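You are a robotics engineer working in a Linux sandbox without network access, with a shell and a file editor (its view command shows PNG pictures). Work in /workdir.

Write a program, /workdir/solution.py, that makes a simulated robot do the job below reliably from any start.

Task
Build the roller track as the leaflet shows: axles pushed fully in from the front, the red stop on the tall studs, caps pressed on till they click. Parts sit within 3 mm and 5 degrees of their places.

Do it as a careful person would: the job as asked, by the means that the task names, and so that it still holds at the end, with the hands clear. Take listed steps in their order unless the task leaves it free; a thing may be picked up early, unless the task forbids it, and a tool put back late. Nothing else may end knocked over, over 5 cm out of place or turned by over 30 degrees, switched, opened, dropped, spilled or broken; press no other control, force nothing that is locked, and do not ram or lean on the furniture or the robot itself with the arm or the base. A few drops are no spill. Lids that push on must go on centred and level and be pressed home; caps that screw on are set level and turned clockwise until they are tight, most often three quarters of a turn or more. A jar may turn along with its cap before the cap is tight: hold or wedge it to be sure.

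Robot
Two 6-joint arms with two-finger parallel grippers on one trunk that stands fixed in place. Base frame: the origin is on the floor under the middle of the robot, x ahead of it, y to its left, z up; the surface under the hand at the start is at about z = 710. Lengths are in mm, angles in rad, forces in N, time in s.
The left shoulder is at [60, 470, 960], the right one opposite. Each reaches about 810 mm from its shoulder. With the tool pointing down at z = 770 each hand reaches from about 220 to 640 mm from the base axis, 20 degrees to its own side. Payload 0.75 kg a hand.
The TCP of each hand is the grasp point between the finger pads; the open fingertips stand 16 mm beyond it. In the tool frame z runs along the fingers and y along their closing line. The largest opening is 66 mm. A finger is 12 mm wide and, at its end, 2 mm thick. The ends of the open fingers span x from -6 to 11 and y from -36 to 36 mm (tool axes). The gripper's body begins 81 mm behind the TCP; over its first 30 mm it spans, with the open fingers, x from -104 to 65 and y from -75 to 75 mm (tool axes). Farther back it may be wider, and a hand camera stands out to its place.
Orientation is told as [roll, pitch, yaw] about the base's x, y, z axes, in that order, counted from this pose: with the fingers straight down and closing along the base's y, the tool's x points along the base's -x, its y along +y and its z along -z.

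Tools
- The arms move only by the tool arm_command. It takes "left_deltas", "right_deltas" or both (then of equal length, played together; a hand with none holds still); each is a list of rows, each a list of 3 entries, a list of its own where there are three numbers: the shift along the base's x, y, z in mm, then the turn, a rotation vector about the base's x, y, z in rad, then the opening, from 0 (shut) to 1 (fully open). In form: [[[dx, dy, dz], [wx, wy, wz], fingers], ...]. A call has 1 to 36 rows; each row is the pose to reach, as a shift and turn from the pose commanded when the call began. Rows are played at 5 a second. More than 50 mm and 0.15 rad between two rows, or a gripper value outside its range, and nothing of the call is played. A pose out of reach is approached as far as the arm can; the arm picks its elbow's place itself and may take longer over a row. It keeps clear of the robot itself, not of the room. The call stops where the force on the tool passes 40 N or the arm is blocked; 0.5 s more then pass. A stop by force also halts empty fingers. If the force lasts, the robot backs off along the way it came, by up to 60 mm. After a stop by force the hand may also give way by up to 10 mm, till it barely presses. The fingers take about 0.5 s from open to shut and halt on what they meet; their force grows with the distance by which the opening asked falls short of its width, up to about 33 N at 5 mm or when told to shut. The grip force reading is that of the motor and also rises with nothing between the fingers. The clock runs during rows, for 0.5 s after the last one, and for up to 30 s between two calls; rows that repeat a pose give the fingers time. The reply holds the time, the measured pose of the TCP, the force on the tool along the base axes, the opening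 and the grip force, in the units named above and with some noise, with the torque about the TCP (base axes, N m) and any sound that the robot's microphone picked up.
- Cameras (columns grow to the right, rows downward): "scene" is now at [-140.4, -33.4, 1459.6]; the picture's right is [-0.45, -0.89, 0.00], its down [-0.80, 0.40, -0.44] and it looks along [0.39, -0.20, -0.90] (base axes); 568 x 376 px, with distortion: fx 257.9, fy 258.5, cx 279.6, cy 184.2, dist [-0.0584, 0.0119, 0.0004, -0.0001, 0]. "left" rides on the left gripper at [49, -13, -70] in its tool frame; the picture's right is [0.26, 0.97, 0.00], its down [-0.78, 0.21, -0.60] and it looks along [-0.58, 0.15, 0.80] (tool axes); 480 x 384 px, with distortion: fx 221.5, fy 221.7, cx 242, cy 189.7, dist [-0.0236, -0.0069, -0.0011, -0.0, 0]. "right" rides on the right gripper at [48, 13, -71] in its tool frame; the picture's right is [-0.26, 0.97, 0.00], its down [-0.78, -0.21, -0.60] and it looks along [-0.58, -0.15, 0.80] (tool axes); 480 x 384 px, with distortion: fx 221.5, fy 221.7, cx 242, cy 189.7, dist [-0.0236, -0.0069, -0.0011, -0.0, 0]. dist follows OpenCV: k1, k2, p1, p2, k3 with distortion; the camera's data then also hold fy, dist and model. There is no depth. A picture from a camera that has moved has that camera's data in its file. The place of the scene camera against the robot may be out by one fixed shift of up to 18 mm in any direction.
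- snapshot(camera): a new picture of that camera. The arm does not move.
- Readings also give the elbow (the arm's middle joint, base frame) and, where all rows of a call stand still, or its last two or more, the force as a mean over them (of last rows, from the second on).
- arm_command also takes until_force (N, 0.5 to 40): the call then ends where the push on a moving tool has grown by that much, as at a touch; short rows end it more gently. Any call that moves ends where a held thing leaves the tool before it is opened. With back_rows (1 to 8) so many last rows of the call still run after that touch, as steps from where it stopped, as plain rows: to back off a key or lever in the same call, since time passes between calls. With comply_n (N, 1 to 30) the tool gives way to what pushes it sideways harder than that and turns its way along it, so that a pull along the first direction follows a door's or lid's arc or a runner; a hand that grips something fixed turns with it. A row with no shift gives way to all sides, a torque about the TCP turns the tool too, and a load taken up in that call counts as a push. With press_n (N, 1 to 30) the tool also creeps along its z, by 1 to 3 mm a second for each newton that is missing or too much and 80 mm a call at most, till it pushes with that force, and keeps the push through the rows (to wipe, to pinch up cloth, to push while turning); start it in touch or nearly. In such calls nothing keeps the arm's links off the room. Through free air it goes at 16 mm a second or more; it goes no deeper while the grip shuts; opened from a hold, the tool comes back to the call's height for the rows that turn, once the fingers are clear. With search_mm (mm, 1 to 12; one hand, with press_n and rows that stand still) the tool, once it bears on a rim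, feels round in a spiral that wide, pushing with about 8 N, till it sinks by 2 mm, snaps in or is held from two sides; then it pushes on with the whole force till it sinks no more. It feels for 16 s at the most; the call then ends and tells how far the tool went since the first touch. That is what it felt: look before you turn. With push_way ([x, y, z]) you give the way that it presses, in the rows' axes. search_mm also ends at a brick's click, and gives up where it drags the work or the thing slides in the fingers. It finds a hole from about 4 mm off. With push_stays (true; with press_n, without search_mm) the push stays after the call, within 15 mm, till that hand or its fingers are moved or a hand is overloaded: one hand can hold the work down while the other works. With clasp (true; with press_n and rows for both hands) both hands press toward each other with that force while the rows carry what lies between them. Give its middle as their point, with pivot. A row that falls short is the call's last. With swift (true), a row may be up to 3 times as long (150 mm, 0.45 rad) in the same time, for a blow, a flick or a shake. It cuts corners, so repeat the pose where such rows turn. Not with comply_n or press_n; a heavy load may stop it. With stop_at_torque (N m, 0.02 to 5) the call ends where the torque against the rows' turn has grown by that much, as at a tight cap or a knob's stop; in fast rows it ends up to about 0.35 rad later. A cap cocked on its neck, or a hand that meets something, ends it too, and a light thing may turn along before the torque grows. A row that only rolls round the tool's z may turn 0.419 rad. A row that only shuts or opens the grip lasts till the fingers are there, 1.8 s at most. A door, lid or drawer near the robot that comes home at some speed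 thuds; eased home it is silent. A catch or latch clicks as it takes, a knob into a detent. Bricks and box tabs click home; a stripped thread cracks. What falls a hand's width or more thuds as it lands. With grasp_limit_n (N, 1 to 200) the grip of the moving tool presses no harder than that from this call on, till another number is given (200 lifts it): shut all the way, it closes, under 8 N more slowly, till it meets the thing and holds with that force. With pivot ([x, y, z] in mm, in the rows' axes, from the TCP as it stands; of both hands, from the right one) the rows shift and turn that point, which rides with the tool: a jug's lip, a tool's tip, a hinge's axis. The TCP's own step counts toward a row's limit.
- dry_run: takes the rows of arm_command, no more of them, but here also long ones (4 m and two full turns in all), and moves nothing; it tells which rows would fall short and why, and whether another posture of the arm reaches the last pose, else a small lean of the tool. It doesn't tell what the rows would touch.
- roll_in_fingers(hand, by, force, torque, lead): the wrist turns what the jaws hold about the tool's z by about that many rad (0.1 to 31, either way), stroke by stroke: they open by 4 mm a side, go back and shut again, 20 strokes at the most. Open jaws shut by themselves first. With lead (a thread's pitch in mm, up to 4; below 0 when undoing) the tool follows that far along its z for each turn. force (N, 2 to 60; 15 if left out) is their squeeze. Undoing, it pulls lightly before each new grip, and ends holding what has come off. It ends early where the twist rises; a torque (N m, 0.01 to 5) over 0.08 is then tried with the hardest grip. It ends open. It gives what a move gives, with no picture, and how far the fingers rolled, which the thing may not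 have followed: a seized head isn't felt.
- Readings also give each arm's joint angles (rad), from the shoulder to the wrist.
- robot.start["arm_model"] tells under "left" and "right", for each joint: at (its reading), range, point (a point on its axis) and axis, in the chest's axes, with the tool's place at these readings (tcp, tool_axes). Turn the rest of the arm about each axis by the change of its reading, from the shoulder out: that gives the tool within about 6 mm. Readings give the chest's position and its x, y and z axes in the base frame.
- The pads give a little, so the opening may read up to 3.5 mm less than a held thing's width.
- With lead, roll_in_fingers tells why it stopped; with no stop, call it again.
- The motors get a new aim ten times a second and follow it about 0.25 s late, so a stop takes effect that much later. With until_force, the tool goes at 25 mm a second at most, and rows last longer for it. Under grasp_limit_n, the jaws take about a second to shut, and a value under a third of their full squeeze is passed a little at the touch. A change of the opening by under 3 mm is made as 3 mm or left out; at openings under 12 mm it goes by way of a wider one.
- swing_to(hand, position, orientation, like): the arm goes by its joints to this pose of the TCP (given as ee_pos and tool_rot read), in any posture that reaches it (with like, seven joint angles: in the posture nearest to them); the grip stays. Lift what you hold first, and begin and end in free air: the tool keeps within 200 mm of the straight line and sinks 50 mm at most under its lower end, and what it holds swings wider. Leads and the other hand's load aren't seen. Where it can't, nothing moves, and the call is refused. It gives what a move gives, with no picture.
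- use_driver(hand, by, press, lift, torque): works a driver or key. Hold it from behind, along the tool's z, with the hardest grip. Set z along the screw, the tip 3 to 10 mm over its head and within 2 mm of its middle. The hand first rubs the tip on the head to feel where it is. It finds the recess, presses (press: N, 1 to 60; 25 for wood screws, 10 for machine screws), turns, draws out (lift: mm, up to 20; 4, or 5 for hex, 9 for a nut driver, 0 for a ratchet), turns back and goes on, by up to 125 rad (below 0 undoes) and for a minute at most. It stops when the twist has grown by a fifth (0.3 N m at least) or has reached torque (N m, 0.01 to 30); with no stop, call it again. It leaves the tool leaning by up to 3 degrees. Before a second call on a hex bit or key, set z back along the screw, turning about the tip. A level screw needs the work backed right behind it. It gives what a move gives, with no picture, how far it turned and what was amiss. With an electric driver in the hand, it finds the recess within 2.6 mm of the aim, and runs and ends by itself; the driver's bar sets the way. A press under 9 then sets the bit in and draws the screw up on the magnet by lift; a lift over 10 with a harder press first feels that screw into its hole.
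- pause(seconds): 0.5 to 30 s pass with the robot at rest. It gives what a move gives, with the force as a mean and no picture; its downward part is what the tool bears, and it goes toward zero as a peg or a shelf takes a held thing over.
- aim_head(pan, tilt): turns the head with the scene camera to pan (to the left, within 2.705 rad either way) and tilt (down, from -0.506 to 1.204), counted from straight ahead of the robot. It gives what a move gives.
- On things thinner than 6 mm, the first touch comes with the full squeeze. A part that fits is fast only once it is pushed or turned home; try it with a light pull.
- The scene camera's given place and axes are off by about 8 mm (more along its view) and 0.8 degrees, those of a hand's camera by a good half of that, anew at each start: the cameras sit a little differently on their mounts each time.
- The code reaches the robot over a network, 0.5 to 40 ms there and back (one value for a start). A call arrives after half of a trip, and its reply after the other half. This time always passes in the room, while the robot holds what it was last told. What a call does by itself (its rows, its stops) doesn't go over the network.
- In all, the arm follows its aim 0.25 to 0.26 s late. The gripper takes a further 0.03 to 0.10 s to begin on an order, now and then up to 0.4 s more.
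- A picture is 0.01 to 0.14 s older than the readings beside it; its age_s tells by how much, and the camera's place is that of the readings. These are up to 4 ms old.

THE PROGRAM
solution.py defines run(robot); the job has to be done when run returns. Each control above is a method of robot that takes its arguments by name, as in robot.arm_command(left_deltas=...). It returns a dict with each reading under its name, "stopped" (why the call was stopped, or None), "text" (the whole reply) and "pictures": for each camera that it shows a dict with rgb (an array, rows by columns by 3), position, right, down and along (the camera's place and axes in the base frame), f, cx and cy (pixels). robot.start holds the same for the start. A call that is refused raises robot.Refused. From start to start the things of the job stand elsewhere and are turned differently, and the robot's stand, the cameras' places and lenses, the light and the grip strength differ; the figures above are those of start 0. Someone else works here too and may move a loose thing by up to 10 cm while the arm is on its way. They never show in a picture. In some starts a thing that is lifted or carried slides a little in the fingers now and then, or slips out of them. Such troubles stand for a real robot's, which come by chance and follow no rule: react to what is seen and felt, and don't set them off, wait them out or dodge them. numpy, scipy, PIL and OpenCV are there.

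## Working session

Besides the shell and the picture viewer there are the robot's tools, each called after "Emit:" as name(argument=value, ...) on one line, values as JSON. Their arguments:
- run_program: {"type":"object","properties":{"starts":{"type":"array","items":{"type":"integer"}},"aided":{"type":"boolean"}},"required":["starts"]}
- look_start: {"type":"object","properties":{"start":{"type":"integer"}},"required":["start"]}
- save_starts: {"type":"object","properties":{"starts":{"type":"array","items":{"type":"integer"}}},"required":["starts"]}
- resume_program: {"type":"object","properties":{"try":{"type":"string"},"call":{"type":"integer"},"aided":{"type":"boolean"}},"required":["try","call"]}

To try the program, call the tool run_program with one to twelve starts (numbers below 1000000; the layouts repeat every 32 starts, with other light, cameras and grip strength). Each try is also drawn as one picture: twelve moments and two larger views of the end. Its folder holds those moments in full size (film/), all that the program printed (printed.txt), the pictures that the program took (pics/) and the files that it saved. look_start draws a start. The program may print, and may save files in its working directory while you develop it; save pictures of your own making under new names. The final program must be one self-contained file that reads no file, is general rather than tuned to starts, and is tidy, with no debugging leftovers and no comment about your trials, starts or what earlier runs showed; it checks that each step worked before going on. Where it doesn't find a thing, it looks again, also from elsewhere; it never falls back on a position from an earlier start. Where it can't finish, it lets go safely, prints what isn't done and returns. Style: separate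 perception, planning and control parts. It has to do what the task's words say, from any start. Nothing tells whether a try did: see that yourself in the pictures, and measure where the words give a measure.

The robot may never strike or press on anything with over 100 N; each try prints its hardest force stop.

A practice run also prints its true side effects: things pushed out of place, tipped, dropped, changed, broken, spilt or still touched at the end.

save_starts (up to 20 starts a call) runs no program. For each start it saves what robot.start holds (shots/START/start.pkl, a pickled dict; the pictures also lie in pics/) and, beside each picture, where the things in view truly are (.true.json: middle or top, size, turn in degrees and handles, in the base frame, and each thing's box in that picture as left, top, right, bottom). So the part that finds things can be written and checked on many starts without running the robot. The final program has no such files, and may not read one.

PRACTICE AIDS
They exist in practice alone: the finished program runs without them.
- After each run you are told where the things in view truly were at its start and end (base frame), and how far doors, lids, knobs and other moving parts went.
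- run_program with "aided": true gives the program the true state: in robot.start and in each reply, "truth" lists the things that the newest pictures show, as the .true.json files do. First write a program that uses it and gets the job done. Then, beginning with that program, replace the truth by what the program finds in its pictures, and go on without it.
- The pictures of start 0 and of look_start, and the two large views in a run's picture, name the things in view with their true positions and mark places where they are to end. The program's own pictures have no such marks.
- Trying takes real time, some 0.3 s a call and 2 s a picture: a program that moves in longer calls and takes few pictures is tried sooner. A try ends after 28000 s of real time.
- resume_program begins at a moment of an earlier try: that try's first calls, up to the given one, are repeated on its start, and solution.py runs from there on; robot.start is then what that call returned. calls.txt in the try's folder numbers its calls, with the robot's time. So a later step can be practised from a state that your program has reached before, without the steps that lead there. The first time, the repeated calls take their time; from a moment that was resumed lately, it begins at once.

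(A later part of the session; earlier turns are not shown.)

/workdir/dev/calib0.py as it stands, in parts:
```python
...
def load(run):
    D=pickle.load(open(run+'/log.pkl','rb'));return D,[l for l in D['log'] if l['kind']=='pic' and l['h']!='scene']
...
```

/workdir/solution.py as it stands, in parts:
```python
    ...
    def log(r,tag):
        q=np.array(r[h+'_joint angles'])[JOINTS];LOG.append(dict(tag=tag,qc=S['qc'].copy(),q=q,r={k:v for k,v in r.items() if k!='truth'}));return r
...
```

```bash
cd /workdir; cat src/c_model.py src/e_chain.py
```

```text
from b_solids import *

# The kit's frame has its origin on the board under the middle of the base plate; x to the back, y to the left.
TABLE_TOP, PLATE_TOP, RAIL_TOP, STOP_TOP = -12, 12, 54, 76
STUD_X, STUD_Y, STUD_OVERHANG = 48, 143.1, 10.2
SLOTS = (np.arange(6) - 2.5) * 42
AXLE_HEIGHT = 42.2
RUNNERS = [pose((x, y, 15)) for x in (-129.5, -17.5) for y in (200, 258, 316)]
SADDLES = [pose((x, y, 12.3)) for x in (-114, 38) for y in (-215, -265, -315)]
# The fingers in the tool's frame: the x of their middle, the z of their ends, and their widest opening.
FINGER_X, FINGER_END, WIDEST = 3.5, 16, 66


def kit_solids():
    solids = [box((-204.6, 119.2), (-350, 350), (TABLE_TOP, 0), "board", True),
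              box((-62, 62), (-159.5, 159.5), (0, PLATE_TOP), "plate", True)]
    for x in (-STUD_X, STUD_X):
        for y, top in ((STUD_Y, RAIL_TOP), (-STUD_Y, STOP_TOP)):
            solids.append(turned(Z, [(PLATE_TOP, 3), (top + STUD_OVERHANG, 3)], (x, y, 0), "steel", False))
    for x in (-24, 24):
        solids.append(box((x - 2.85, x + 2.85), (-131, 131), (PLATE_TOP, 25.8), "black", True))
        for y in np.arange(-3, 4) * 42:
            solids.append(Solid([(x + a * 2.85, y + b * half, z) for a in (-1, 1) for b in (-1, 1)
                                 for half, z in ((5.05, 25.8), (5.05, 42.5), (1, 47.1))], "black"))
    for x, y, _ in (runner[:3, 3] for runner in RUNNERS):
        solids.append(box((x - 32, x + 32), (y - 13, y + 13), (0, 3.5), "wood"))
    for x, y, _ in (saddle[:3, 3] for saddle in SADDLES):
        solids += [box((x + at - 4, x + at + 4), (y - 9.5, y + 9.5), (0, 11), "wood") for at in (-35, 42)]
    return solids


def room_solids():
    """The table, the leaflet on its stand, and the back of the table, which the hands keep out of."""
    leaflet = [(x, y, z) for y in (-212, 212) for x, z in ((126, TABLE_TOP), (280, 256), (325, TABLE_TOP))]
    return [box((-400, 600), (-600, 900), (-60, TABLE_TOP), "other"), Solid(leaflet, "other", False),
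            box((150, 600), (370, 900), (TABLE_TOP, 300), "other")]


def finger_solids(side):
    """One finger, with its pad at y = 0."""
    tip = [(x, y, FINGER_END) for x in (-4.9, 4.9) for y in (0, 1.8)]
    wedge = tip + [(19.5, 5, -33.6), (15.4, 24.5, -36), (-23.3, 5, -36), (-23.3, 20, -36)]
    knuckle = [(x, y, z) for y in (-0.5, 26)
               for x, z in ((21, -34), (31, -44), (33, -55), (25, -66), (20, -85), (-20, -85), (-24, -36))]
    return [Solid(np.multiply(corners, (1, side, 1)) + FINGER_X * X, "black", corners is wedge)
            for corners in (wedge, knuckle)]


def hand_solids():
    """The slide that carries the fingers, the motor behind it, and the bracket."""
    return [box((-30, 32), (-75, 75), (-111, -81), "other"), box((-32, 32), (-32, 32), (-200, -111), "other"),
            box((-104, -32), (-34, 34), (-155, -100), "other")]


def camera_solid():
    return box((32, 66), (-24, 24), (-98, -66), "other")


class Kind:
    """A kind of part: its shape, how it is gripped, and the points of it that have to line up with its seat."""

    def __init__(self, name, solids, height, width, closing, grips, depth, keys, axis=None):
        self.name, self.solids, self.height, self.width, self.axis = name, solids, height, width, axis
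        self.closing, self.grips, self.depth = closing, np.array(grips, float), depth
        self.keys = np.array(keys, float)
        filled = [solid for solid in solids if solid.colour != "hole"]
        self.skin = np.vstack([solid.skin(8) for solid in filled])
        cores = [solid.skin(solid.radius / 6 + 2) for solid in filled]
        self.core = np.vstack([s.centre + (core - s.centre) * np.clip(1 - 5 / (s.high - s.low), 0.3, 1)
                               for s, core in zip(filled, cores)])
        self.core_colours = [solid.colour for solid, core in zip(filled, cores) for _ in core]


RAIL = Kind("rail", [box((-7, 7), (-155, 155), (-21, 21), "blue", True)]
            + [hole(Z, 3.5, (0, y, 21)) for y in (-STUD_Y, STUD_Y)]
            + [hole(X, 4, (x, y, AXLE_HEIGHT - PLATE_TOP - 21)) for x in (-7, 7) for y in SLOTS],
            height=21, width=14, closing=X, grips=[(0, 0, 10)], depth=12,
            keys=[(0, -STUD_Y, -21), (0, STUD_Y, -21)])
STOP = Kind("stop", [box((-10, 10), (-59, 59), (-11, 11), "red", True)]
            + [hole(Z, 3.5, (0, y, 11)) for y in (-STUD_X, STUD_X)],
            height=11, width=20, closing=X, grips=[(0, y, 3) for y in (0, -20, 20, -35, 35)], depth=8,
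            keys=[(0, -STUD_X, -11), (0, STUD_X, -11)])
ROLLER = Kind("roller", [turned(X, [(-40, 15), (40, 15)], (0, 0, 0), "orange")]
              + [hole(X, 4.2, (x, 0, 0)) for x in (-40, 40)],
              height=15, width=30, closing=Y, grips=[(0, 0, 0)], depth=7, keys=[(-40, 0, 0), (40, 0, 0)], axis=X)
AXLE = Kind("axle", [turned(X, [(-63.5, 8), (-51.4, 8)], (0, 0, 0), "black"),
                     turned(X, [(-51.4, 3.2), (58.5, 3.2), (63.5, 1.3)], (0, 0, 0), "steel")],
            height=6, width=6.5, closing=Y, grips=[(-14, 0, 0)], depth=6, keys=[(63.5, 0, 0), (0, 0, 0)], axis=X)
CAP = Kind("cap", [turned(Z, [(-8.5, 9), (6, 9), (8.5, 6.5)], (0, 0, 0), "yellow")],
           height=8.5, width=18, closing=Y, grips=[(0, 0, 1)], depth=5, keys=[(0, 0, -8.5)], axis=Z)
from d_vision import *

JOINTS = [0, 1, 3, 4, 5, 6]


def turns(axis, angles):
    """Rotation matrices about the y (1) or z (2) axis, for an array of angles."""
    i, j = (axis + 1) % 3, (axis + 2) % 3
    r = np.zeros(np.shape(angles) + (3, 3))
    r[..., axis, axis] = 1
    r[..., i, i] = r[..., j, j] = np.cos(angles)
    r[..., j, i] = np.sin(angles)
    r[..., i, j] = -r[..., j, i]
    return r


class Chain:
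    """Kinematics of an arm with waist, shoulder, elbow and a roll-pitch-roll wrist, in the base frame."""

    AXES = (2, 1, 1, 2, 1, 2)

    def __init__(self, model, chest):
        at, points, axes = (np.array(model[key])[JOINTS] for key in ("at", "point", "axis"))
        tool = pose(model["tcp"] + chest, Rotation.from_matrix(np.array(model["tool_axes"]).T).as_matrix())
        corners = np.vstack([points[[1, 2, 4]] + chest, tool[:3, 3]])
        self.shoulder, self.lengths = corners[0], np.linalg.norm(np.diff(corners, axis=0), axis=1)
        self.limits = np.array(model["range"])[JOINTS]
        self.signs, self.zeros = np.ones(6), np.zeros(6)
        angles = self._angles(tool)
        self.signs = np.sign((self.links(angles)[1] * axes).sum(1))
        self.zeros = angles - self.signs * at

    def links(self, q):
        """For one or many postures: shoulder, elbow, wrist and TCP; the joints' axes; the tool's rotation."""
        angles = self.signs * np.asarray(q) + self.zeros
        r, axes, directions = np.eye(3), [], []
        for k, axis in enumerate(self.AXES):
            r = r @ turns(axis, angles[..., k])
            axes.append(r[..., axis] * self.signs[k])
            if axis == 1:
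                directions.append(r[..., 2])
        steps = np.stack([0 * directions[0]] + directions, -2) * np.r_[0, self.lengths][:, None]
        return self.shoulder + steps.cumsum(-2), np.stack(axes, -2), r

    def pose(self, q):
        corners, _, r = self.links(q)
        return pose(corners[3], r)

    def jacobian(self, q):
        corners, axes, _ = self.links(q)
        return np.vstack([np.cross(axes, corners[3] - corners[[0, 0, 1, 2, 2, 2]]).T, axes.T])

    def loads(self, q):
        """The torque that the arm's own weight puts on each joint, roughly, in N m."""
        corners, axes, _ = self.links(q)
        middles = (corners[:-1] + corners[1:]) / 2
        moments = [np.cross((middles[k:] - corners[k]).sum(0), -0.008 * Z) for k in (0, 0, 1, 2, 2, 2)]
        return (np.array(moments) * axes).sum(1)

    def _angles(self, tool):
        upper, fore, hand = self.lengths
        wrist = tool[:3, 3] - hand * tool[:3, 2] - self.shoulder
        cosine = (wrist @ wrist - upper ** 2 - fore ** 2) / (2 * upper * fore)
        if abs(cosine) > 1:
            return None
        waist, elbow = np.arctan2(wrist[1], wrist[0]), np.arccos(cosine)
        lift = np.arctan2(norm(wrist[:2]), wrist[2]) - np.arctan2(fore * np.sin(elbow), upper + fore * cosine)
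        r = (turns(2, waist) @ turns(1, lift + elbow)).T @ tool[:3, :3]
        return np.array([waist, lift, elbow, np.arctan2(r[1, 2], r[0, 2]), np.arccos(np.clip(r[2, 2], -1, 1)),
                         np.arctan2(r[2, 1], -r[2, 0])])

    def solve(self, tool):
        """The posture with the elbow up and the wrist bent down that gives this pose; None out of reach."""
        angles = self._angles(tool)
        if angles is not None:
            return (self.signs * (angles - self.zeros) + np.pi) % (2 * np.pi) - np.pi
        return None
```

```bash
cd /workdir; cat src/d_vision.py
```

```text
from c_model import *

BOARD_RGB = np.array([160.0, 150.0, 125.0])
# Each colour as mean and spread of (log red/green, log blue/green, log brightness), with the board as BOARD_RGB.
COLOURS = {
    "board": ((0.07, -0.18, 4.6), (0.05, 0.06, 0.45)),
    "plate": ((-0.09, 0.09, 4.15), (0.05, 0.06, 0.4)),
    "black": ((-0.02, 0.0, 3.2), (0.1, 0.12, 0.45)),
    "hole": ((0.0, 0.1, 2.9), (0.6, 0.6, 0.5)),
    "steel": ((0.0, 0.02, 4.65), (0.13, 0.15, 0.5)),
    "blue": ((-0.33, 0.36, 4.2), (0.16, 0.15, 0.5)),
    "orange": ((0.57, -1.0, 4.6), (0.11, 0.3, 0.4)),
    "red": ((1.15, -0.15, 4.15), (0.22, 0.13, 0.4)),
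    "yellow": ((0.15, -1.35, 4.5), (0.06, 0.25, 0.45)),
    "wood": ((0.3, -0.35, 4.1), (0.13, 0.15, 0.5)),
}
NAMES = list(COLOURS) + ["other"]
OTHER = NAMES.index("other")
MEANS, SPREADS = (np.array([c[k] for c in COLOURS.values()] + [(9, 9, 9)], np.float32) for k in (0, 1))


def likeness(rgb, colour, tolerance=1.0):
    """From 0 to 1, how well pixels suit a colour, given by its index."""
    logs = np.log(np.maximum(rgb, 0) + 8)
    features = np.stack([logs[..., 0] - logs[..., 1], logs[..., 2] - logs[..., 1], np.log(rgb.mean(-1) + 8)], -1)
    return 1 / (1 + ((((features - MEANS[colour]) / SPREADS[colour]) ** 2).sum(-1) / (3 * tolerance) ** 2) ** 3)


def camera_pose(data):
    axes = np.array([data["right"], data["down"], data["along"]]).T
    return pose(data["position"], Rotation.from_matrix(axes).as_matrix())


class Picture:
    """One picture with its lens, taken from a frame with x to the right, y down and z along the view."""

    def __init__(self, data, frame, gain=(1, 1, 1)):
        self.frame, self.gain = frame, np.array(gain, np.float32)
        self.focal = np.array([data["f"], data.get("fy", data["f"])])
        self.centre = np.array([data["cx"], data["cy"]])
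        self.dist = np.array(data.get("dist", np.zeros(5)), float)
        self.raw = np.asarray(data["rgb"], np.float32)
        self.rgb = self.raw * self.gain
        self.size = np.array(self.raw.shape[1::-1])

    @property
    def eye(self):
        return self.frame.world[:3, 3]

    def _bent(self, xy):
        k1, k2, p1, p2, k3 = self.dist
        x, y = xy[:, 0], xy[:, 1]
        r2 = np.minimum(x * x + y * y, 3.0)
        radial = 1 + r2 * (k1 + r2 * (k2 + r2 * k3))
        return np.c_[x * radial + 2 * p1 * x * y + p2 * (r2 + 2 * x * x),
                     y * radial + 2 * p2 * x * y + p1 * (r2 + 2 * y * y)]

    def project(self, points):
        """Pixels of points; those behind the camera land far outside."""
        local = apply(inv(self.frame.world), points)
        pixels = self._bent(local[:, :2] / np.maximum(local[:, 2:], 1e-3)) * self.focal + self.centre
        return np.where(local[:, 2:] > 5, np.clip(pixels, -1e4, 1e4), -1e4)

    def rays(self, pixels):
        """Unit rays through pixels."""
        bent = (np.asarray(pixels, float) - self.centre) / self.focal
        xy = bent.copy()
        for _ in range(5):
            xy += bent - self._bent(xy)
        rays = np.c_[xy, np.ones(len(xy))] @ self.frame.world[:3, :3].T
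        return rays / np.linalg.norm(rays, axis=1, keepdims=True)

    def inside(self, pixels, margin=3):
        return ((pixels >= margin) & (pixels <= self.size - 1 - margin)).all(-1)

    def sample(self, pixels):
        maps = (np.atleast_2d(pixels[..., k]).astype(np.float32) for k in (0, 1))
        values = cv2.remap(self.rgb, *maps, cv2.INTER_LINEAR, None, cv2.BORDER_REPLICATE)
        return values if pixels.ndim > 2 else values[0]

    def cast(self, pixels, bodies):
        """For each pixel: distance, body index and colour index of what the model shows there."""
        rays, eye = self.rays(pixels), self.eye
        depth, owner, colour = np.full(len(rays), np.inf), np.full(len(rays), -1), np.full(len(rays), OTHER)
        for k, body in enumerate(bodies):
            to_body = inv(body.world)
            local_eye, local_rays = apply(to_body, eye), rays @ to_body[:3, :3].T
            for solid in body.solids:
                at, distance = solid.hit(local_eye, local_rays)
                if len(at):
                    at, distance = at[distance < depth[at]], distance[distance < depth[at]]
                    depth[at], owner[at], colour[at] = distance, k, NAMES.index(solid.colour)
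        return depth, owner, colour

    def grid(self, step):
        return np.mgrid[step // 2:self.size[1]:step, step // 2:self.size[0]:step].reshape(2, -1).T[:, ::-1] * 1.0

    def balance(self, bodies):
        """Scales the colours so that the lit board looks like BOARD_RGB."""
        pixels = self.grid(8)
        seen = self.sample(pixels)[self.cast(pixels, bodies)[2] == NAMES.index("board")]
        ratio = np.log((seen[:, 0] + 8) / (seen[:, 2] + 8))
        seen = seen[(np.abs(ratio - 0.25) < 0.3) & (seen.min(1) > 35)]
        if len(seen) > 30:
            brightness = seen.mean(1)
            change = BOARD_RGB / (np.median(seen / brightness[:, None], axis=0) * np.percentile(brightness, 75))
            self.gain = (self.gain * change).astype(np.float32)
            self.rgb = self.raw * self.gain


class ColourMap:
    """Tells how well a picture suits coloured points, leaving out what the given bodies hide or explain."""

    STEP = 4

    def __init__(self, picture, bodies, colours, blur=0.7, tolerance=1.0):
        self.picture = picture
        shape = (picture.size[::-1] + self.STEP // 2 - 1) // self.STEP
        depth, _, shown = (v.reshape(shape) for v in picture.cast(picture.grid(self.STEP), bodies))
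        self.depth = cv2.erode(np.minimum(depth, 1e4), np.ones((2, 2)))
        shown = cv2.resize(shown.astype(np.uint8), tuple(picture.size), interpolation=cv2.INTER_NEAREST)
        self.maps = np.zeros(picture.rgb.shape[:2] + (len(NAMES),), np.float32)
        smooth = cv2.GaussianBlur(picture.rgb, (0, 0), 0.6)
        board = likeness(smooth, NAMES.index("board"))
        for colour in np.unique(colours):
            suits = likeness(smooth, colour, tolerance) * (1 if NAMES[colour] == "board" else 1 - board)
            explained = cv2.dilate((shown == colour).astype(np.uint8), np.ones((3, 3))) > 0
            self.maps[..., colour] = cv2.GaussianBlur(np.where(explained, 0, 2 * suits - 1), (0, 0), blur)

    def votes(self, points, colours):
        """For points (..., 3): from -1 (another colour) over 0 (not seen) to 1 (their colour)."""
        flat = points.reshape(-1, 3)
        pixels = self.picture.project(flat)
        column, row = np.clip(pixels.round(), 0, self.picture.size - 1).astype(int).T
        depth = self.depth[np.minimum(row // self.STEP, len(self.depth) - 1),
                           np.minimum(column // self.STEP, self.depth.shape[1] - 1)]
        seen = self.picture.inside(pixels, 0) & (np.linalg.norm(flat - self.picture.eye, axis=1) < depth + 12)
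        colours = np.broadcast_to(colours, points.shape[:-1]).ravel()
        return (self.maps[row, column, colours] * seen).reshape(points.shape[:-1])


def moved(points, steps, origin):
    """The points after each of many steps, which turn about the origin."""
    turned_points = Rotation.from_rotvec(steps[:, 3:]).as_matrix() @ (points - origin).T
    return turned_points.transpose(0, 2, 1) + origin + steps[:, None, :3]


def best_step(score, cov, count=400, rounds=5):
    """The step with the highest score, sought at random in a cloud that starts as cov and shrinks."""
    random, mean = np.random.default_rng(0), np.zeros(len(cov))
    for k in range(rounds):
        steps = np.vstack([mean, random.multivariate_normal(mean, cov, count, method="eigh")])
        scores = score(steps)
        elite = steps[np.argsort(-scores)[:count // 16]]
        mean, cov = elite[:count // 50].mean(0), np.cov(elite.T) + 0.1 * cov
    return elite[0], scores.max()


class Edges:
    """Points on the outlines that the model shows in one picture, to be matched to the colour edges near them."""

    def __init__(self, picture, bodies, traced):
        self.picture, self.bodies = picture, bodies
        rows = self._outlines(traced)
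        pixels = picture.project(rows[:, 3:6])
        cells = (pixels // 3) @ [1, 1000] + 1e6 * (rows[:, 12] * 16 + rows[:, 13])
        keep = np.unique(cells, return_index=True)[1]
        keep = keep[picture.inside(pixels[keep], 4)]
        rows, pixels = rows[keep], pixels[keep]
        along = picture.project(rows[:, 3:6] + 0.2 * rows[:, 6:9]) - pixels
        normal = along[:, ::-1] * [1, -1] / np.maximum(np.linalg.norm(along, axis=1, keepdims=True), 1e-9)
        out = picture.project(rows[:, 3:6] + 0.2 * rows[:, 9:12]) - pixels
        normal *= np.where((normal * out).sum(1, keepdims=True) < 0, -1, 1)
        probes = np.vstack([pixels + step * normal for step in (-0.3, -1.8, 0.3, 1.8)])
        depth, owner, colour = (v.reshape(4, -1) for v in picture.cast(probes, bodies))
        distance, crease = np.linalg.norm(rows[:, 3:6] - picture.eye, axis=1), rows[:, 14] > 0
        good = (owner[0] == rows[:, 12]) & (colour[0] == rows[:, 13]) & (colour[1] == colour[0])
        good &= (colour[2] == colour[3]) & (depth[0] > distance - 8) & (depth[2] > distance - 8)
        shaded = np.isin(colour[0], [NAMES.index("blue"), NAMES.index("red")])
        good &= np.where(crease, (colour[2] == colour[0]) & shaded, colour[2] != colour[0])
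        self.local, self.owner, self.crease = rows[good, :3], owner[0, good], crease[good]
        self.pixels, self.normal, self.found = pixels[good], normal[good], pixels[good]
        self.inner, self.outer = colour[0, good], colour[2, good]
        self.quality, self.residual = np.ones(good.sum()), np.zeros(good.sum())

    def _outlines(self, traced):
        """One row for each point: place in its body, place, tangent, outward way, body, colour, is a crease."""
        rows = [np.zeros((0, 15))]
        for body in traced:
            t = body.world
            local_eye = apply(inv(t), self.picture.eye)
            for solid in (solid for solid in body.solids if solid.traced):
                seen, crease = solid.outline(local_eye)
                points = solid.points[seen]
                tags = np.tile([self.bodies.index(body), NAMES.index(solid.colour)], (len(seen), 1))
                rows.append(np.c_[points, apply(t, points), solid.tangents[seen] @ t[:3, :3].T,
                                  solid.outward[seen] @ t[:3, :3].T, tags, crease])
        return np.vstack(rows)

    def match(self, window):
        """Seeks, up to so many pixels across each outline, the edge with the right colours on its two sides."""
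        steps = np.arange(-2 * window - 5, 2 * window + 6) / 2
        line = self.pixels[:, None] + steps[None, :, None] * self.normal[:, None]
        side = (self.normal[:, ::-1] * [0.8, -0.8])[:, None]
        profile = sum(self.picture.sample(line + k * side) for k in (-1, 0, 1)) / 3
        inner, outer = profile[:, 1:-9], profile[:, 9:-1]
        beyond = np.where(self.outer[:, None] == OTHER, 1 - likeness(outer, self.inner[:, None]),
                          likeness(outer, self.outer[:, None]))
        suits = likeness(inner, self.inner[:, None]) * beyond
        slope = (profile[:, 6:-2] + profile[:, 5:-3] - profile[:, 3:-5] - profile[:, 2:-6]) / 3
        grey = slope.mean(-1, keepdims=True)
        slope = np.sqrt(grey[..., 0] ** 2 + 4 * ((slope - grey) ** 2).mean(-1))
        before, here, after = slope[:, :-2], slope[:, 1:-1], slope[:, 2:]
        strength = np.clip((here - 2.5) / 8, 0, 1) * ((here >= before) & (here > after)) * suits
        steps = steps[5:-5]
        score = strength * here ** 0.3 * np.exp(-0.5 * (steps / window) ** 2) * self.picture.inside(line[:, 5:-5], 2)
        at = np.arange(len(score)), score.argmax(1)
        peak = 0.25 * (after[at] - before[at]) / np.maximum(2 * here[at] - before[at] - after[at], 1e-6)
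        self.found = self.pixels + (steps[at[1]] + np.clip(peak, -0.25, 0.25))[:, None] * self.normal
        self.quality = np.where(strength[at] > 0.2, strength[at], 0)
        return self

    def weights(self):
        """What each point is worth; the points of one colour of one body share a part of their errors."""
        group = self.owner * 16 + self.inner
        count = np.bincount(group, self.quality)[group]
        vague = np.isin(self.inner, [NAMES.index(name) for name in ("board", "plate", "steel")])
        return self.quality / (0.12 + 0.003 * count) / np.where(vague, 5, 1)

    def linearised(self, estimates):
        """Updates the residuals, in pixels, and gives their derivatives by the steps of each estimate."""
        points = np.zeros((len(self.owner), 3))
        for k in np.unique(self.owner):
            points[self.owner == k] = apply(self.bodies[k].world, self.local[self.owner == k])
        self.residual = ((self.picture.project(points) - self.found) * self.normal).sum(1)
        camera = self.picture.frame.world
        local = apply(inv(camera), points)
        slope = self.normal * self.picture.focal / local[:, 2:]
        slope = np.c_[slope, -(slope * local[:, :2]).sum(1) / local[:, 2]] @ camera[:3, :3].T
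        lineages, columns = [body.lineage for body in self.bodies], []
        for frame, derivative in (estimate.freedom() for estimate in estimates):
            sign = np.array([frame in line for line in lineages], float)[self.owner]
            sign -= frame in self.picture.frame.lineage
            at, column = np.flatnonzero(sign), np.zeros((len(points), derivative.shape[1]))
            if len(at):
                axes = frame.parent.world[:3, :3] if frame.parent else np.eye(3)
                lever = np.cross(points[at] - frame.world[:3, 3], slope[at])
                column[at] = np.c_[slope[at] @ axes, lever @ axes] * sign[at, None] @ derivative
            columns.append(column)
        return np.hstack(columns)


class Fit:
    """Moves the estimates until the outlines of the traced bodies lie on the edges of the pictures."""

    def __init__(self, pictures, bodies, traced, estimates, windows, first_steps=None):
        self.estimates = estimates
        ends = np.cumsum([len(estimate.cov) for estimate in estimates])
        self.slices = [slice(end - len(estimate.cov), end) for estimate, end in zip(estimates, ends)]
        self.prior = block_diag(*(np.linalg.inv(estimate.cov) for estimate in estimates))
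        self.total = np.zeros(ends[-1])
        self._move(np.concatenate([(first_steps or {}).get(e, np.zeros(len(e.cov))) for e in estimates]))
        for window in windows:
            self.edges = [Edges(picture, bodies, traced) for picture in pictures]
            self.edges = [edges.match(window) for edges in self.edges if len(edges.owner)]
            for scale in (window / 2, window / 3, window / 4):
                self._step(scale)

    def _move(self, step):
        self.total += step
        for estimate, at in zip(self.estimates, self.slices):
            estimate.nudge(step[at])

    def _step(self, scale):
        self.information, pull = self.prior.copy(), -self.prior @ self.total
        for edges in self.edges:
            jacobian = edges.linearised(self.estimates)
            weight = edges.weights() / (1 + (edges.residual / scale) ** 2) / max(1, scale)
            self.information += jacobian.T @ (jacobian * weight[:, None])
            pull -= jacobian.T @ (weight * edges.residual)
        self._move(np.linalg.solve(self.information, pull))

    def accept(self):
        cov = np.linalg.inv(self.information)
        for estimate, at in zip(self.estimates, self.slices):
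            estimate.cov = (cov[at, at] + cov[at, at].T) / 2

    def undo(self):
        self._move(-self.total.copy())

    def support(self, bodies, picture=None):
        """How many outline points of these bodies were expected, and the share of them that was found."""
        expected = found = 0
        for edges in (edges for edges in self.edges if picture in (None, edges.picture)):
            mine = np.array([body in bodies for body in edges.bodies])[edges.owner] & ~edges.crease
            expected += mine.sum()
            found += (mine & (edges.quality > 0) & (np.abs(edges.residual) < 1.2)).sum()
        return int(expected), found / max(expected, 1)
```

View /workdir/start0/pics/000_scene.png

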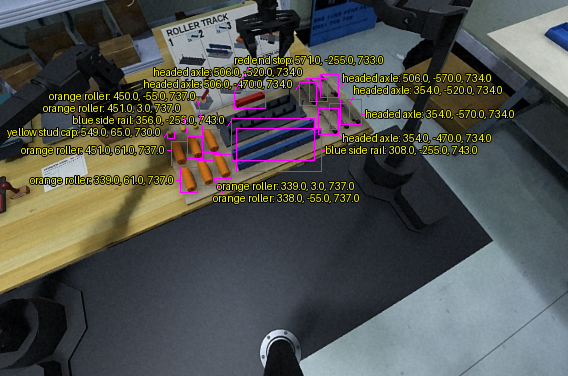

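```bash
cd /workdir; cat solution.py; ls dev tmp runs runs/005_start1 runs/005_start1/pics | head -150; cat tmp/mont.py; cat shots/0/pics/000_scene.true.json | head -c 3000
```

```text
import sys,pickle;sys.path[:0]=['/workdir/src','/workdir/dev']
from d_chain import *
import kin0
np.set_printoptions(precision=1,suppress=True,linewidth=200)
LOG=[]
def run(robot):
    st=robot.start;h='right';ch=Chain(st['arm_model'][h],np.array([0,0,960.]));S=dict(g=1);rng=np.random.default_rng(1)
    def log(r,tag):
        q=np.array(r[h+'_joint angles'])[JOINTS];LOG.append(dict(tag=tag,qc=S['qc'].copy(),q=q,r={k:v for k,v in r.items() if k!='truth'}));return r
    def rows(qs):
        T=ch.pose(S['qc']);return [[list(e[:3]),list(e[3:]),S['g']] for e in(gap(ch.pose(q),T) for q in qs)]
    def play(qs,tag,**kw):
        r=robot.arm_command(right_deltas=rows(qs),**kw);S['qc']=np.array(qs[-1]);return log(r,tag)
    def to(q,tag,hold=0,n=None):
        n=n or int(np.abs(q-S['qc']).sum()/0.1)+1;qs=[S['qc']+(q-S['qc'])*k/n for k in range(1,n+1)]+[q]*hold
        for i in range(0,len(qs),36): r=play(qs[i:i+36],tag)
        return r
    def sync(p,o=(0,0,0)):
        r=robot.swing_to(hand=h,position=list(p),orientation=list(o));S['qc']=ch.solve(pose(p,kin0.rpy(*o)));log(r,'swing')
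    robot.swing_to(hand='left',position=[330,300,1000],orientation=[0,0,0])
    sync([400,-250,950.])

    f=lambda v:' '.join('%4.0f'%x for x in v*1e3)
    def show(tag):
        l=LOG[-1];print('%-6s'%tag,'c',f(l['qc']-q0),' q',f(l['q']-q0),' e',f(l['qc']-l['q']),l['r']['right_contact_force'],round(l['r']['time']-LOG[-2]['r']['time'],1))

    from scipy.spatial.transform import Rotation as Rot
    def swing(q):
        T=ch.pose(q);r=robot.swing_to(hand=h,position=list(T[:3,3]),orientation=list(Rot.from_matrix(T[:3,:3]@kin0.R0).as_euler('xyz')));S['qc']=q;log(r,'swing')
    q0=ch.solve(pose([500,-100,880],kin0.rpy(0,0,0)));to(q0,'arrive',1);show('arr')
    for i in range(8): to(q0+np.eye(6)[5]*1e-4*(i+1),'tiny');show('tiny')
    for i in range(8): swing(q0+np.eye(6)[5]*4e-3*(i+1));show('sw5')
    for i in list(range(10))+list(range(10,-1,-1)): swing(q0+np.eye(6)[2]*3e-3*i);show('sw2')
    for i in range(8): to(q0+np.eye(6)[5]*4e-3*(i+1),'t');play([q0+np.eye(6)[5]*4e-3*(i+1.5)],'comply',comply_n=30);show('comply')
    def cart(tag): print(tag,LOG[-1]['r']['time'],LOG[-1]['r']['right_ee_pos'],LOG[-1]['r']['right_contact_force'],LOG[-1]['r']['stopped'])
    at=lambda z:ch.solve(pose([500,-100,z],kin0.rpy(0,0,0)))
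    swing(at(930));to(at(900),'x');cart('rows')
    for z in range(897,860,-3): to(at(z),'x');cart('rows')
    swing(at(930));swing(at(900));cart('swing')
    for z in range(897,860,-3): swing(at(z));cart('swing')
    swing(at(930));swing(at(900));cart('press')
    for n in(1,1,1,1,1,1,2,2,3): play([S['qc']]*n,'p',press_n=3,push_way=[0,0,-1]);cart('press%d'%n)
    print(LOG[-1]['r']['text'][-300:])
    pickle.dump(dict(log=LOG,start=st),open('log.pkl','wb'))
    print(' '*1500)
dev:
__pycache__
a_math.py
b_solids.py
ba.py
c_fit.py
calib0.py
cols.py
kin0.py
kit0.py
viz.py

runs:
002_start1
004_start0
005_start1
005_start10
005_start12
005_start5
006_start12
006_start3
007_start12
008_start12
008_start18
009_start12
010_start12

runs/005_start1:
calls.txt
film
film.png
log.pkl
pics
printed.txt
solution.py

runs/005_start1/pics:
000_left.json
000_left.png
000_right.json
000_right.png
000_scene.json
000_scene.png
004_right.json
004_right.png
006_right.json
006_right.png
008_right.json
008_right.png
010_right.json
010_right.png
013_right.json
013_right.png
015_right.json
015_right.png
018_right.json
018_right.png
020_right.json
020_right.png
023_right.json
023_right.png
025_right.json
025_right.png
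028_right.json
028_right.png
030_right.json
030_right.png
032_right.json
032_right.png
035_right.json
035_right.png
037_right.json
037_right.png
039_right.json
039_right.png
042_right.json
042_right.png
044_right.json
044_right.png
046_right.json
046_right.png
048_right.json
048_right.png
051_right.json
051_right.png
053_right.json
053_right.png
055_right.json
055_right.png
058_right.json
058_right.png
060_right.json
060_right.png
063_right.json
063_right.png
065_right.json
065_right.png
068_right.json
068_right.png
070_right.json
070_right.png
073_right.json
073_right.png
075_right.json
075_right.png
077_right.json
077_right.png
080_right.json
080_right.png
082_right.json
082_right.png
085_right.json
085_right.png
087_scene.json
087_scene.png
089_left.json
089_left.png
092_left.json
092_left.png
094_left.json
094_left.png
097_left.json
097_left.png
099_left.json
099_left.png
101_left.json
101_left.png
103_left.json
103_left.png
105_left.json
105_left.png
108_left.json
108_left.png
110_left.json
110_left.png
112_left.json
112_left.png
115_left.json
115_left.png
117_left.json
117_left.png
119_left.json
119_left.png
121_left.json
121_left.png
124_left.json
124_left.png
126_left.json
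126_left.png
129_left.json
import sys,cv2,numpy as np
# usage: mont.py out scale cols rot files...
out,k,cols,rot=sys.argv[1],float(sys.argv[2]),int(sys.argv[3]),int(sys.argv[4])
ims=[]
for f in sys.argv[5:]:
    im=cv2.imread(f)
    if rot and 'scene' not in f: im=im[::-1,::-1]
    im=cv2.resize(im,None,fx=k,fy=k,interpolation=cv2.INTER_CUBIC)
    cv2.putText(im,f.split('/')[-1][:-4],(3,14),0,0.5,(0,255,255),1)
    ims.append(im)
H=max(i.shape[0] for i in ims);W=max(i.shape[1] for i in ims)
ims=[np.pad(i,((0,H-i.shape[0]),(0,W-i.shape[1]),(0,0))) for i in ims]
while len(ims)%cols: ims.append(np.zeros_like(ims[0]))
cv2.imwrite(out,np.vstack([np.hstack(ims[i:i+cols]) for i in range(0,len(ims),cols)]))
{"time_s": 0.0, "things": [{"name": "blue side rail", "centre": [308.0, -255.0, 743.0], "size": [310.0, 14.0, 42.0], "yaw": -90.0, "tilt": 0, "foot_top_z": [722.0, 764.0], "box": [236, 128, 321, 171]}, {"name": "blue side rail", "centre": [356.0, -255.0, 743.0], "size": [310.0, 14.0, 42.0], "yaw": -90.0, "tilt": 0, "foot_top_z": [722.0, 764.0], "box": [231, 118, 314, 160]}, {"name": "orange roller", "centre": [339.0, 61.0, 737.0], "size": [30.0, 30.0, 80.0], "yaw": -90.0, "tilt": 90, "foot_top_z": [721.0, 753.0], "box": [180, 167, 197, 192]}, {"name": "headed axle", "centre": [354.0, -470.0, 734.0], "size": [16.0, 16.0, 127.0], "yaw": -90.0, "tilt": 90, "foot_top_z": [725.0, 743.0], "box": [318, 108, 338, 134]}, {"name": "orange roller", "centre": [339.0, 3.0, 737.0], "size": [30.0, 30.0, 80.0], "yaw": -90.0, "tilt": 90, "foot_top_z": [721.0, 753.0], "box": [197, 160, 213, 185]}, {"name": "headed axle", "centre": [354.0, -520.0, 734.0], "size": [16.0, 16.0, 127.0], "yaw": -90.0, "tilt": 90, "foot_top_z": [725.0, 743.0], "box": [329, 103, 349, 129]}, {"name": "orange roller",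 "centre": [338.0, -55.0, 737.0], "size": [30.0, 30.0, 80.0], "yaw": -90.0, "tilt": 90, "foot_top_z": [721.0, 753.0], "box": [213, 154, 231, 178]}, {"name": "headed axle", "centre": [354.0, -570.0, 734.0], "size": [16.0, 16.0, 127.0], "yaw": -90.0, "tilt": 90, "foot_top_z": [725.0, 743.0], "box": [340, 99, 361, 124]}, {"name": "orange roller", "centre": [451.0, 61.0, 737.0], "size": [30.0, 30.0, 80.0], "yaw": -90.0, "tilt": 90, "foot_top_z": [721.0, 753.0], "box": [171, 141, 187, 165]}, {"name": "headed axle", "centre": [506.0, -470.0, 734.0], "size": [16.0, 16.0, 127.0], "yaw": -90.0, "tilt": 90, "foot_top_z": [725.0, 743.0], "box": [299, 82, 316, 105]}, {"name": "orange roller", "centre": [451.0, 3.0, 737.0], "size": [30.0, 30.0, 80.0], "yaw": -90.0, "tilt": 90, "foot_top_z": [721.0, 753.0], "box": [187, 136, 202, 158]}, {"name": "headed axle", "centre": [506.0, -520.0, 734.0], "size": [16.0, 16.0, 127.0], "yaw": -90.0, "tilt": 90, "foot_top_z": [725.0, 743.0], "box": [309, 78, 327, 101]}, {"name": "orange roller", "centre": [450.0, -55.0, 737.0], "size": [30.0, 30.0, 80.0], "yaw": -90.0, "tilt": 90, "foot_top_z": [721.0, 753.0], "box": [202, 129, 219, 152]}, {"name": "headed axle", "centre": [506.0, -570.0, 734.0], "size": [16.0, 16.0, 127.0], "yaw": -90.0, "tilt": 90, "foot_top_z": [725.0, 743.0], "box": [320, 74, 338, 97]}, {"name": "red end stop", "centre": [571.0, -255.0, 733.0], "size": [118.0, 20.0, 22.0], "yaw": -90.0, "tilt": 0, "foot_top_z": [722.0, 744.0], "box": [234, 91, 265, 108]}, {"name": "yellow stud cap", "centre": [549.0, 65.0, 730.0], "size": [18.0, 18.0, 17.0], "yaw": -90.0, "tilt": 0, "foot_top_z": [722.0, 739.0], "box": [167, 131, 174, 138]}]}
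```

```bash
cd /workdir; python tmp/mont.py tmp/m.png 1 4 1 runs/005_start1/pics/{000_left,000_right,004_right,010_right,020_right,030_right,044_right,060_right,075_right,089_left,099_left,115_left}.png; cat dev/viz.py; cat dev/kin0.py; python - <<'E'
import pickle
d=pickle.load(open('runs/005_start1/log.pkl','rb'))
print(type(d), d.keys() if isinstance(d,dict) else len(d))
l=d['log'] if isinstance(d,dict) else d
print(len(l)); print({k:(type(v),getattr(v,'shape',None)) for k,v in l[0].items()})
E
```

```text
from c_fit import *
def draw(edges,k=2,rot=True,text=''):
    im=np.clip(edges.picture.rgb,0,255)[:,:,::-1];im=(255*(im/255.)**0.75).astype('u1');im=cv2.resize(im,None,fx=k,fy=k,interpolation=cv2.INTER_CUBIC)
    res=getattr(edges,'residual',np.zeros(len(edges.owner)))
    pts=np.zeros((len(edges.owner),3))
    for j in np.unique(edges.owner): pts[edges.owner==j]=apply(edges.bodies[j].world,edges.local[edges.owner==j])
    px=edges.picture.project(pts) if len(pts) else []
    for p,q,r in zip(px,edges.quality,res):
        c=(0,0,255) if q==0 else (0,255,0) if abs(r)<0.5 else (0,255,255) if abs(r)<1 else (255,0,255)
        x,y=((p+.5)*k-.5).round().astype(int)
        if 0<=y<im.shape[0] and 0<=x<im.shape[1]: im[y:y+(2 if k>1.4 else 1),x:x+(2 if k>1.4 else 1)]=c
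    if rot and im.shape[1]==int(round(480*k)): im=im[::-1,::-1].copy()
    cv2.putText(im,text,(3,14),0,0.5,(0,255,255),1)
    return im
def montage(ims,cols,path):
    H=max(i.shape[0] for i in ims);W=max(i.shape[1] for i in ims)
    ims=[np.pad(i,((0,H-i.shape[0]),(0,W-i.shape[1]),(0,0))) for i in ims]
    while len(ims)%cols: ims.append(np.zeros_like(ims[0]))
    cv2.imwrite(path,np.vstack([np.hstack(ims[i:i+cols]) for i in range(0,len(ims),cols)]))
import numpy as np
from scipy.spatial.transform import Rotation as Rot
R0=np.diag([-1.,1,-1])
def rpy(r,p,y): return Rot.from_euler('xyz',[r,p,y]).as_matrix()@R0
def expm(w):
    t=np.sqrt(w@w)
    if t<1e-12: return np.eye(3)
    x,y,z=w/t;K=np.array([[0,-z,y],[z,0,-x],[-y,x,0]])
    return np.eye(3)+np.sin(t)*K+(1-np.cos(t))*K@K
def logm(R): return Rot.from_matrix(R).as_rotvec()
class Chain:
    def __init__(s,st,h):
        m=st['arm_model'][h];k=[0,1,3,4,5,6];s.k=k
        c=np.array([0,0,960.])
        s.at=np.array(m['at'])[k];s.pt=np.array(m['point'])[k]+c;s.ax=np.array(m['axis'])[k];s.ax/=np.linalg.norm(s.ax,axis=1)[:,None]
        s.rng=np.array(m['range'])[k];s.p=np.array(m['tcp'])+c;s.R=Rot.from_matrix(np.array(m['tool_axes']).T).as_matrix()
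    def fk(s,q,jac=False):
        R=np.eye(3);t=np.zeros(3);A=[];P=[]
        for i in range(6):
            A.append(R@s.ax[i]);P.append(R@s.pt[i]+t)
            E=expm(s.ax[i]*(q[i]-s.at[i]));t=t+R@(s.pt[i]-E@s.pt[i]);R=R@E
        p=R@s.p+t;Rt=R@s.R
        if not jac: return p,Rt
        A=np.array(A);P=np.array(P)
        return p,Rt,np.vstack([np.cross(A,p-P).T,A.T]),P
    def ik(s,p,R,q):
        q=np.array(q,float)
        for _ in range(60):
            p1,R1,J,_=s.fk(q,True);e=np.r_[p-p1,200*logm(R@R1.T)]
            if np.abs(e).max()<0.01: break
            J=J*np.array([1,1,1,200,200,200])[:,None]
            d=np.linalg.solve(J.T@J+25*np.eye(6),J.T@e);d*=min(1,0.3/np.abs(d).max())
            q=np.clip(q+d,s.rng[:,0],s.rng[:,1])
        return q,np.abs(e).max()
<class 'dict'> dict_keys(['log', 'start', 'off'])
123
{'kind': (<class 'str'>, None), 'h': (<class 'str'>, None), 'p': (<class 'numpy.ndarray'>, (3,)), 'R': (<class 'numpy.ndarray'>, (3, 3)), 'g': (<class 'int'>, None), 'r': (<class 'dict'>, None)}
```

View /workdir/tmp/m.png

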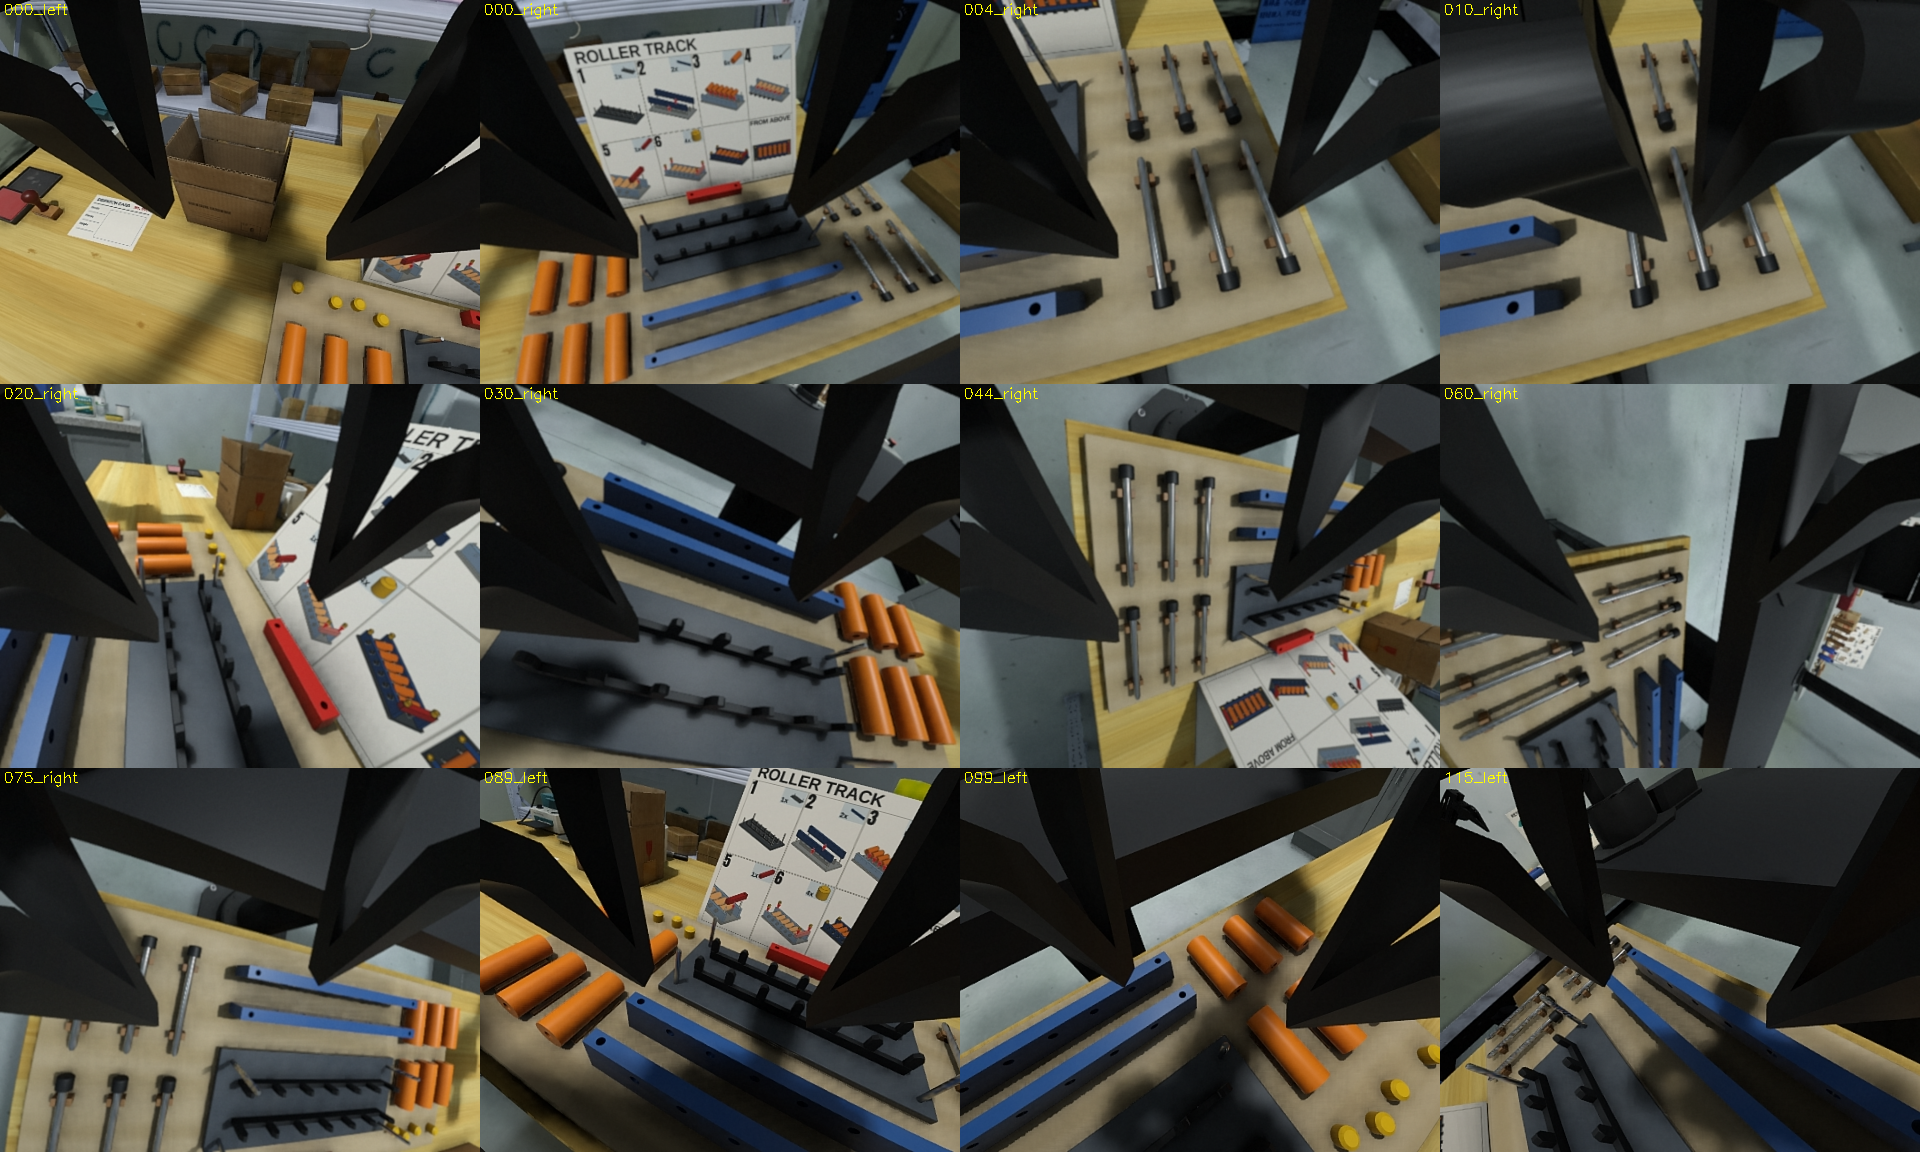

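```bash
cd /workdir; python - <<'E'
import pickle
d=pickle.load(open('runs/005_start1/log.pkl','rb'))
l=d['log']
for e in l[:8]: print(e['kind'],e['h'],e['p'],list(e['r'].keys()))
print(d['start'].keys()); print({k:(v if k!='rgb' else v.shape) for k,v in d['start']['pictures']['left'].items()})
print(d['start']['text'][:1500])
E
ls -la runs/005_start*/log.pkl; cat runs/005_start1/solution.py
```

```text
move left [300. 350. 950.] ['stopped', 'text', 'time', 'left_ee_pos', 'left_tool_rot', 'left_contact_force', 'left_mean force', 'left_moment', 'left_grip_width', 'left_finger_force', 'left_joint angles', 'left_elbow', 'right_ee_pos', 'right_tool_rot', 'right_contact_force', 'right_mean force', 'right_moment', 'right_grip_width', 'right_finger_force', 'right_joint angles', 'right_elbow', "left joints allow a turn about the tool's z of", 'chest position', 'chest axes', 'head pan, tilt', 'truth', 'pictures']
move right [ 280. -349.  830.] ['stopped', 'text', 'time', 'left_ee_pos', 'left_tool_rot', 'left_contact_force', 'left_mean force', 'left_moment', 'left_grip_width', 'left_finger_force', 'left_joint angles', 'left_elbow', 'right_ee_pos', 'right_tool_rot', 'right_contact_force', 'right_mean force', 'right_moment', 'right_grip_width', 'right_finger_force', 'right_joint angles', 'right_elbow', "right joints allow a turn about the tool's z of", 'chest position', 'chest axes', 'head pan, tilt', 'truth', 'pictures']
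-rw-r--r-- 1 agent agent 35902845 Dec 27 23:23 runs/005_start1/log.pkl
-rw-r--r-- 1 agent agent 35901738 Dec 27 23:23 runs/005_start10/log.pkl
-rw-r--r-- 1 agent agent 35900649 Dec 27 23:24 runs/005_start12/log.pkl
-rw-r--r-- 1 agent agent 35899787 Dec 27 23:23 runs/005_start5/log.pkl
import numpy as np, time, os, pickle, sys
sys.path.insert(0,'/workdir/dev')
from kin0 import *
LOG=[]
def run(robot):
    st=robot.start
    ch={h:Chain(st,h) for h in('left','right')}
    th=st['truth'];print(type(th), th if isinstance(th,dict) else len(th))
    th=th['things'] if isinstance(th,dict) else th
    ax=np.array([t['centre'] for t in th if t['name']=='headed axle'])
    off=np.array([ax[:,0].min()-354,ax[:,1].max()+470,0]);print('off',off)
    cmd={h:[np.array(st[h+'_ee_pos'],float),rpy(*st[h+'_tool_rot']),1] for h in('left','right')}
    last={}
    def go(h,p,R,g=1,hold=3,o=off):
        p=np.array(p,float)+o;dp=p-cmd[h][0];w=logm(R@cmd[h][1].T)
        n=int(max(np.linalg.norm(dp)/40,np.linalg.norm(w)/0.14))+1
        rows=[[list(dp*k/n),list(w*k/n),g] for k in range(1,n+1)]
        rows+=[rows[-1]]*hold
        r=robot.arm_command(**{h+'_deltas':rows})
        cmd[h]=[p,R,g];last.update(r)
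        LOG.append(dict(kind='move',h=h,p=p,R=R,g=g,r=r))
        if r['stopped']: print('stopped',r['stopped'])
        return r
    def snap(c):
        r=robot.snapshot(camera=c);LOG.append(dict(kind='pic',h=c,pic=r['pictures'][c],r={k:v for k,v in last.items() if k!='pictures'}))
    def reach(h,p,R):
        q=np.array(st[h+'_joint angles'])[ch[h].k]
        q,e=ch[h].ik(np.array(p)+off,R,q);return e<1 and q[2]>0.35
    rng=np.random.default_rng(int(abs(st['left_ee_pos'][0])*10))
    go('left',[300,350,950],rpy(0,0,0),o=0)
    for g in (1,0.7,0.4,0.2,0.0):
        go('right',[330,-500,830],rpy(0,0.3,0),g,hold=4);snap('right')
    for h in('right','left'):
        n=0
        while n<(30 if h=='right' else 20):
            tgt=np.array([468,-255,735])+rng.uniform(-1,1,3)*[60,170,0]
            yaw=rng.choice([0,0,np.pi/2,-np.pi/2])+rng.uniform(-.3,.3)
            R=Rot.from_euler('z',yaw).as_matrix()@rpy(rng.uniform(-.5,.5),rng.uniform(-.6,.5),0)
            look=R@np.array([-0.35,0,0.93]);z=rng.uniform(850,900)
            p=tgt-look*(z-735)/-look[2]
            if p[0]>540 or p[0]<260 or not reach(h,p,R): continue
            if h=='right' and p[1]+off[1]>120: continue
            if h=='left' and p[1]+off[1]<-200: continue
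            go(h,p,R,rng.choice([1,1,0.3]));snap(h);n+=1
        if h=='right': go('right',[300,-500,950],rpy(0,0,0),o=0);snap('scene')
    for g in (1,0.7,0.4,0.2,0.0):
        go('left',[330,150,850],rpy(0,0.3,0),g,hold=4,o=0);snap('left')
    pickle.dump(dict(log=LOG,start=st,off=off),open('log.pkl','wb'))Traceback (most recent call last):
  File "<stdin>", line 4, in <module>
KeyError: 'p'
```

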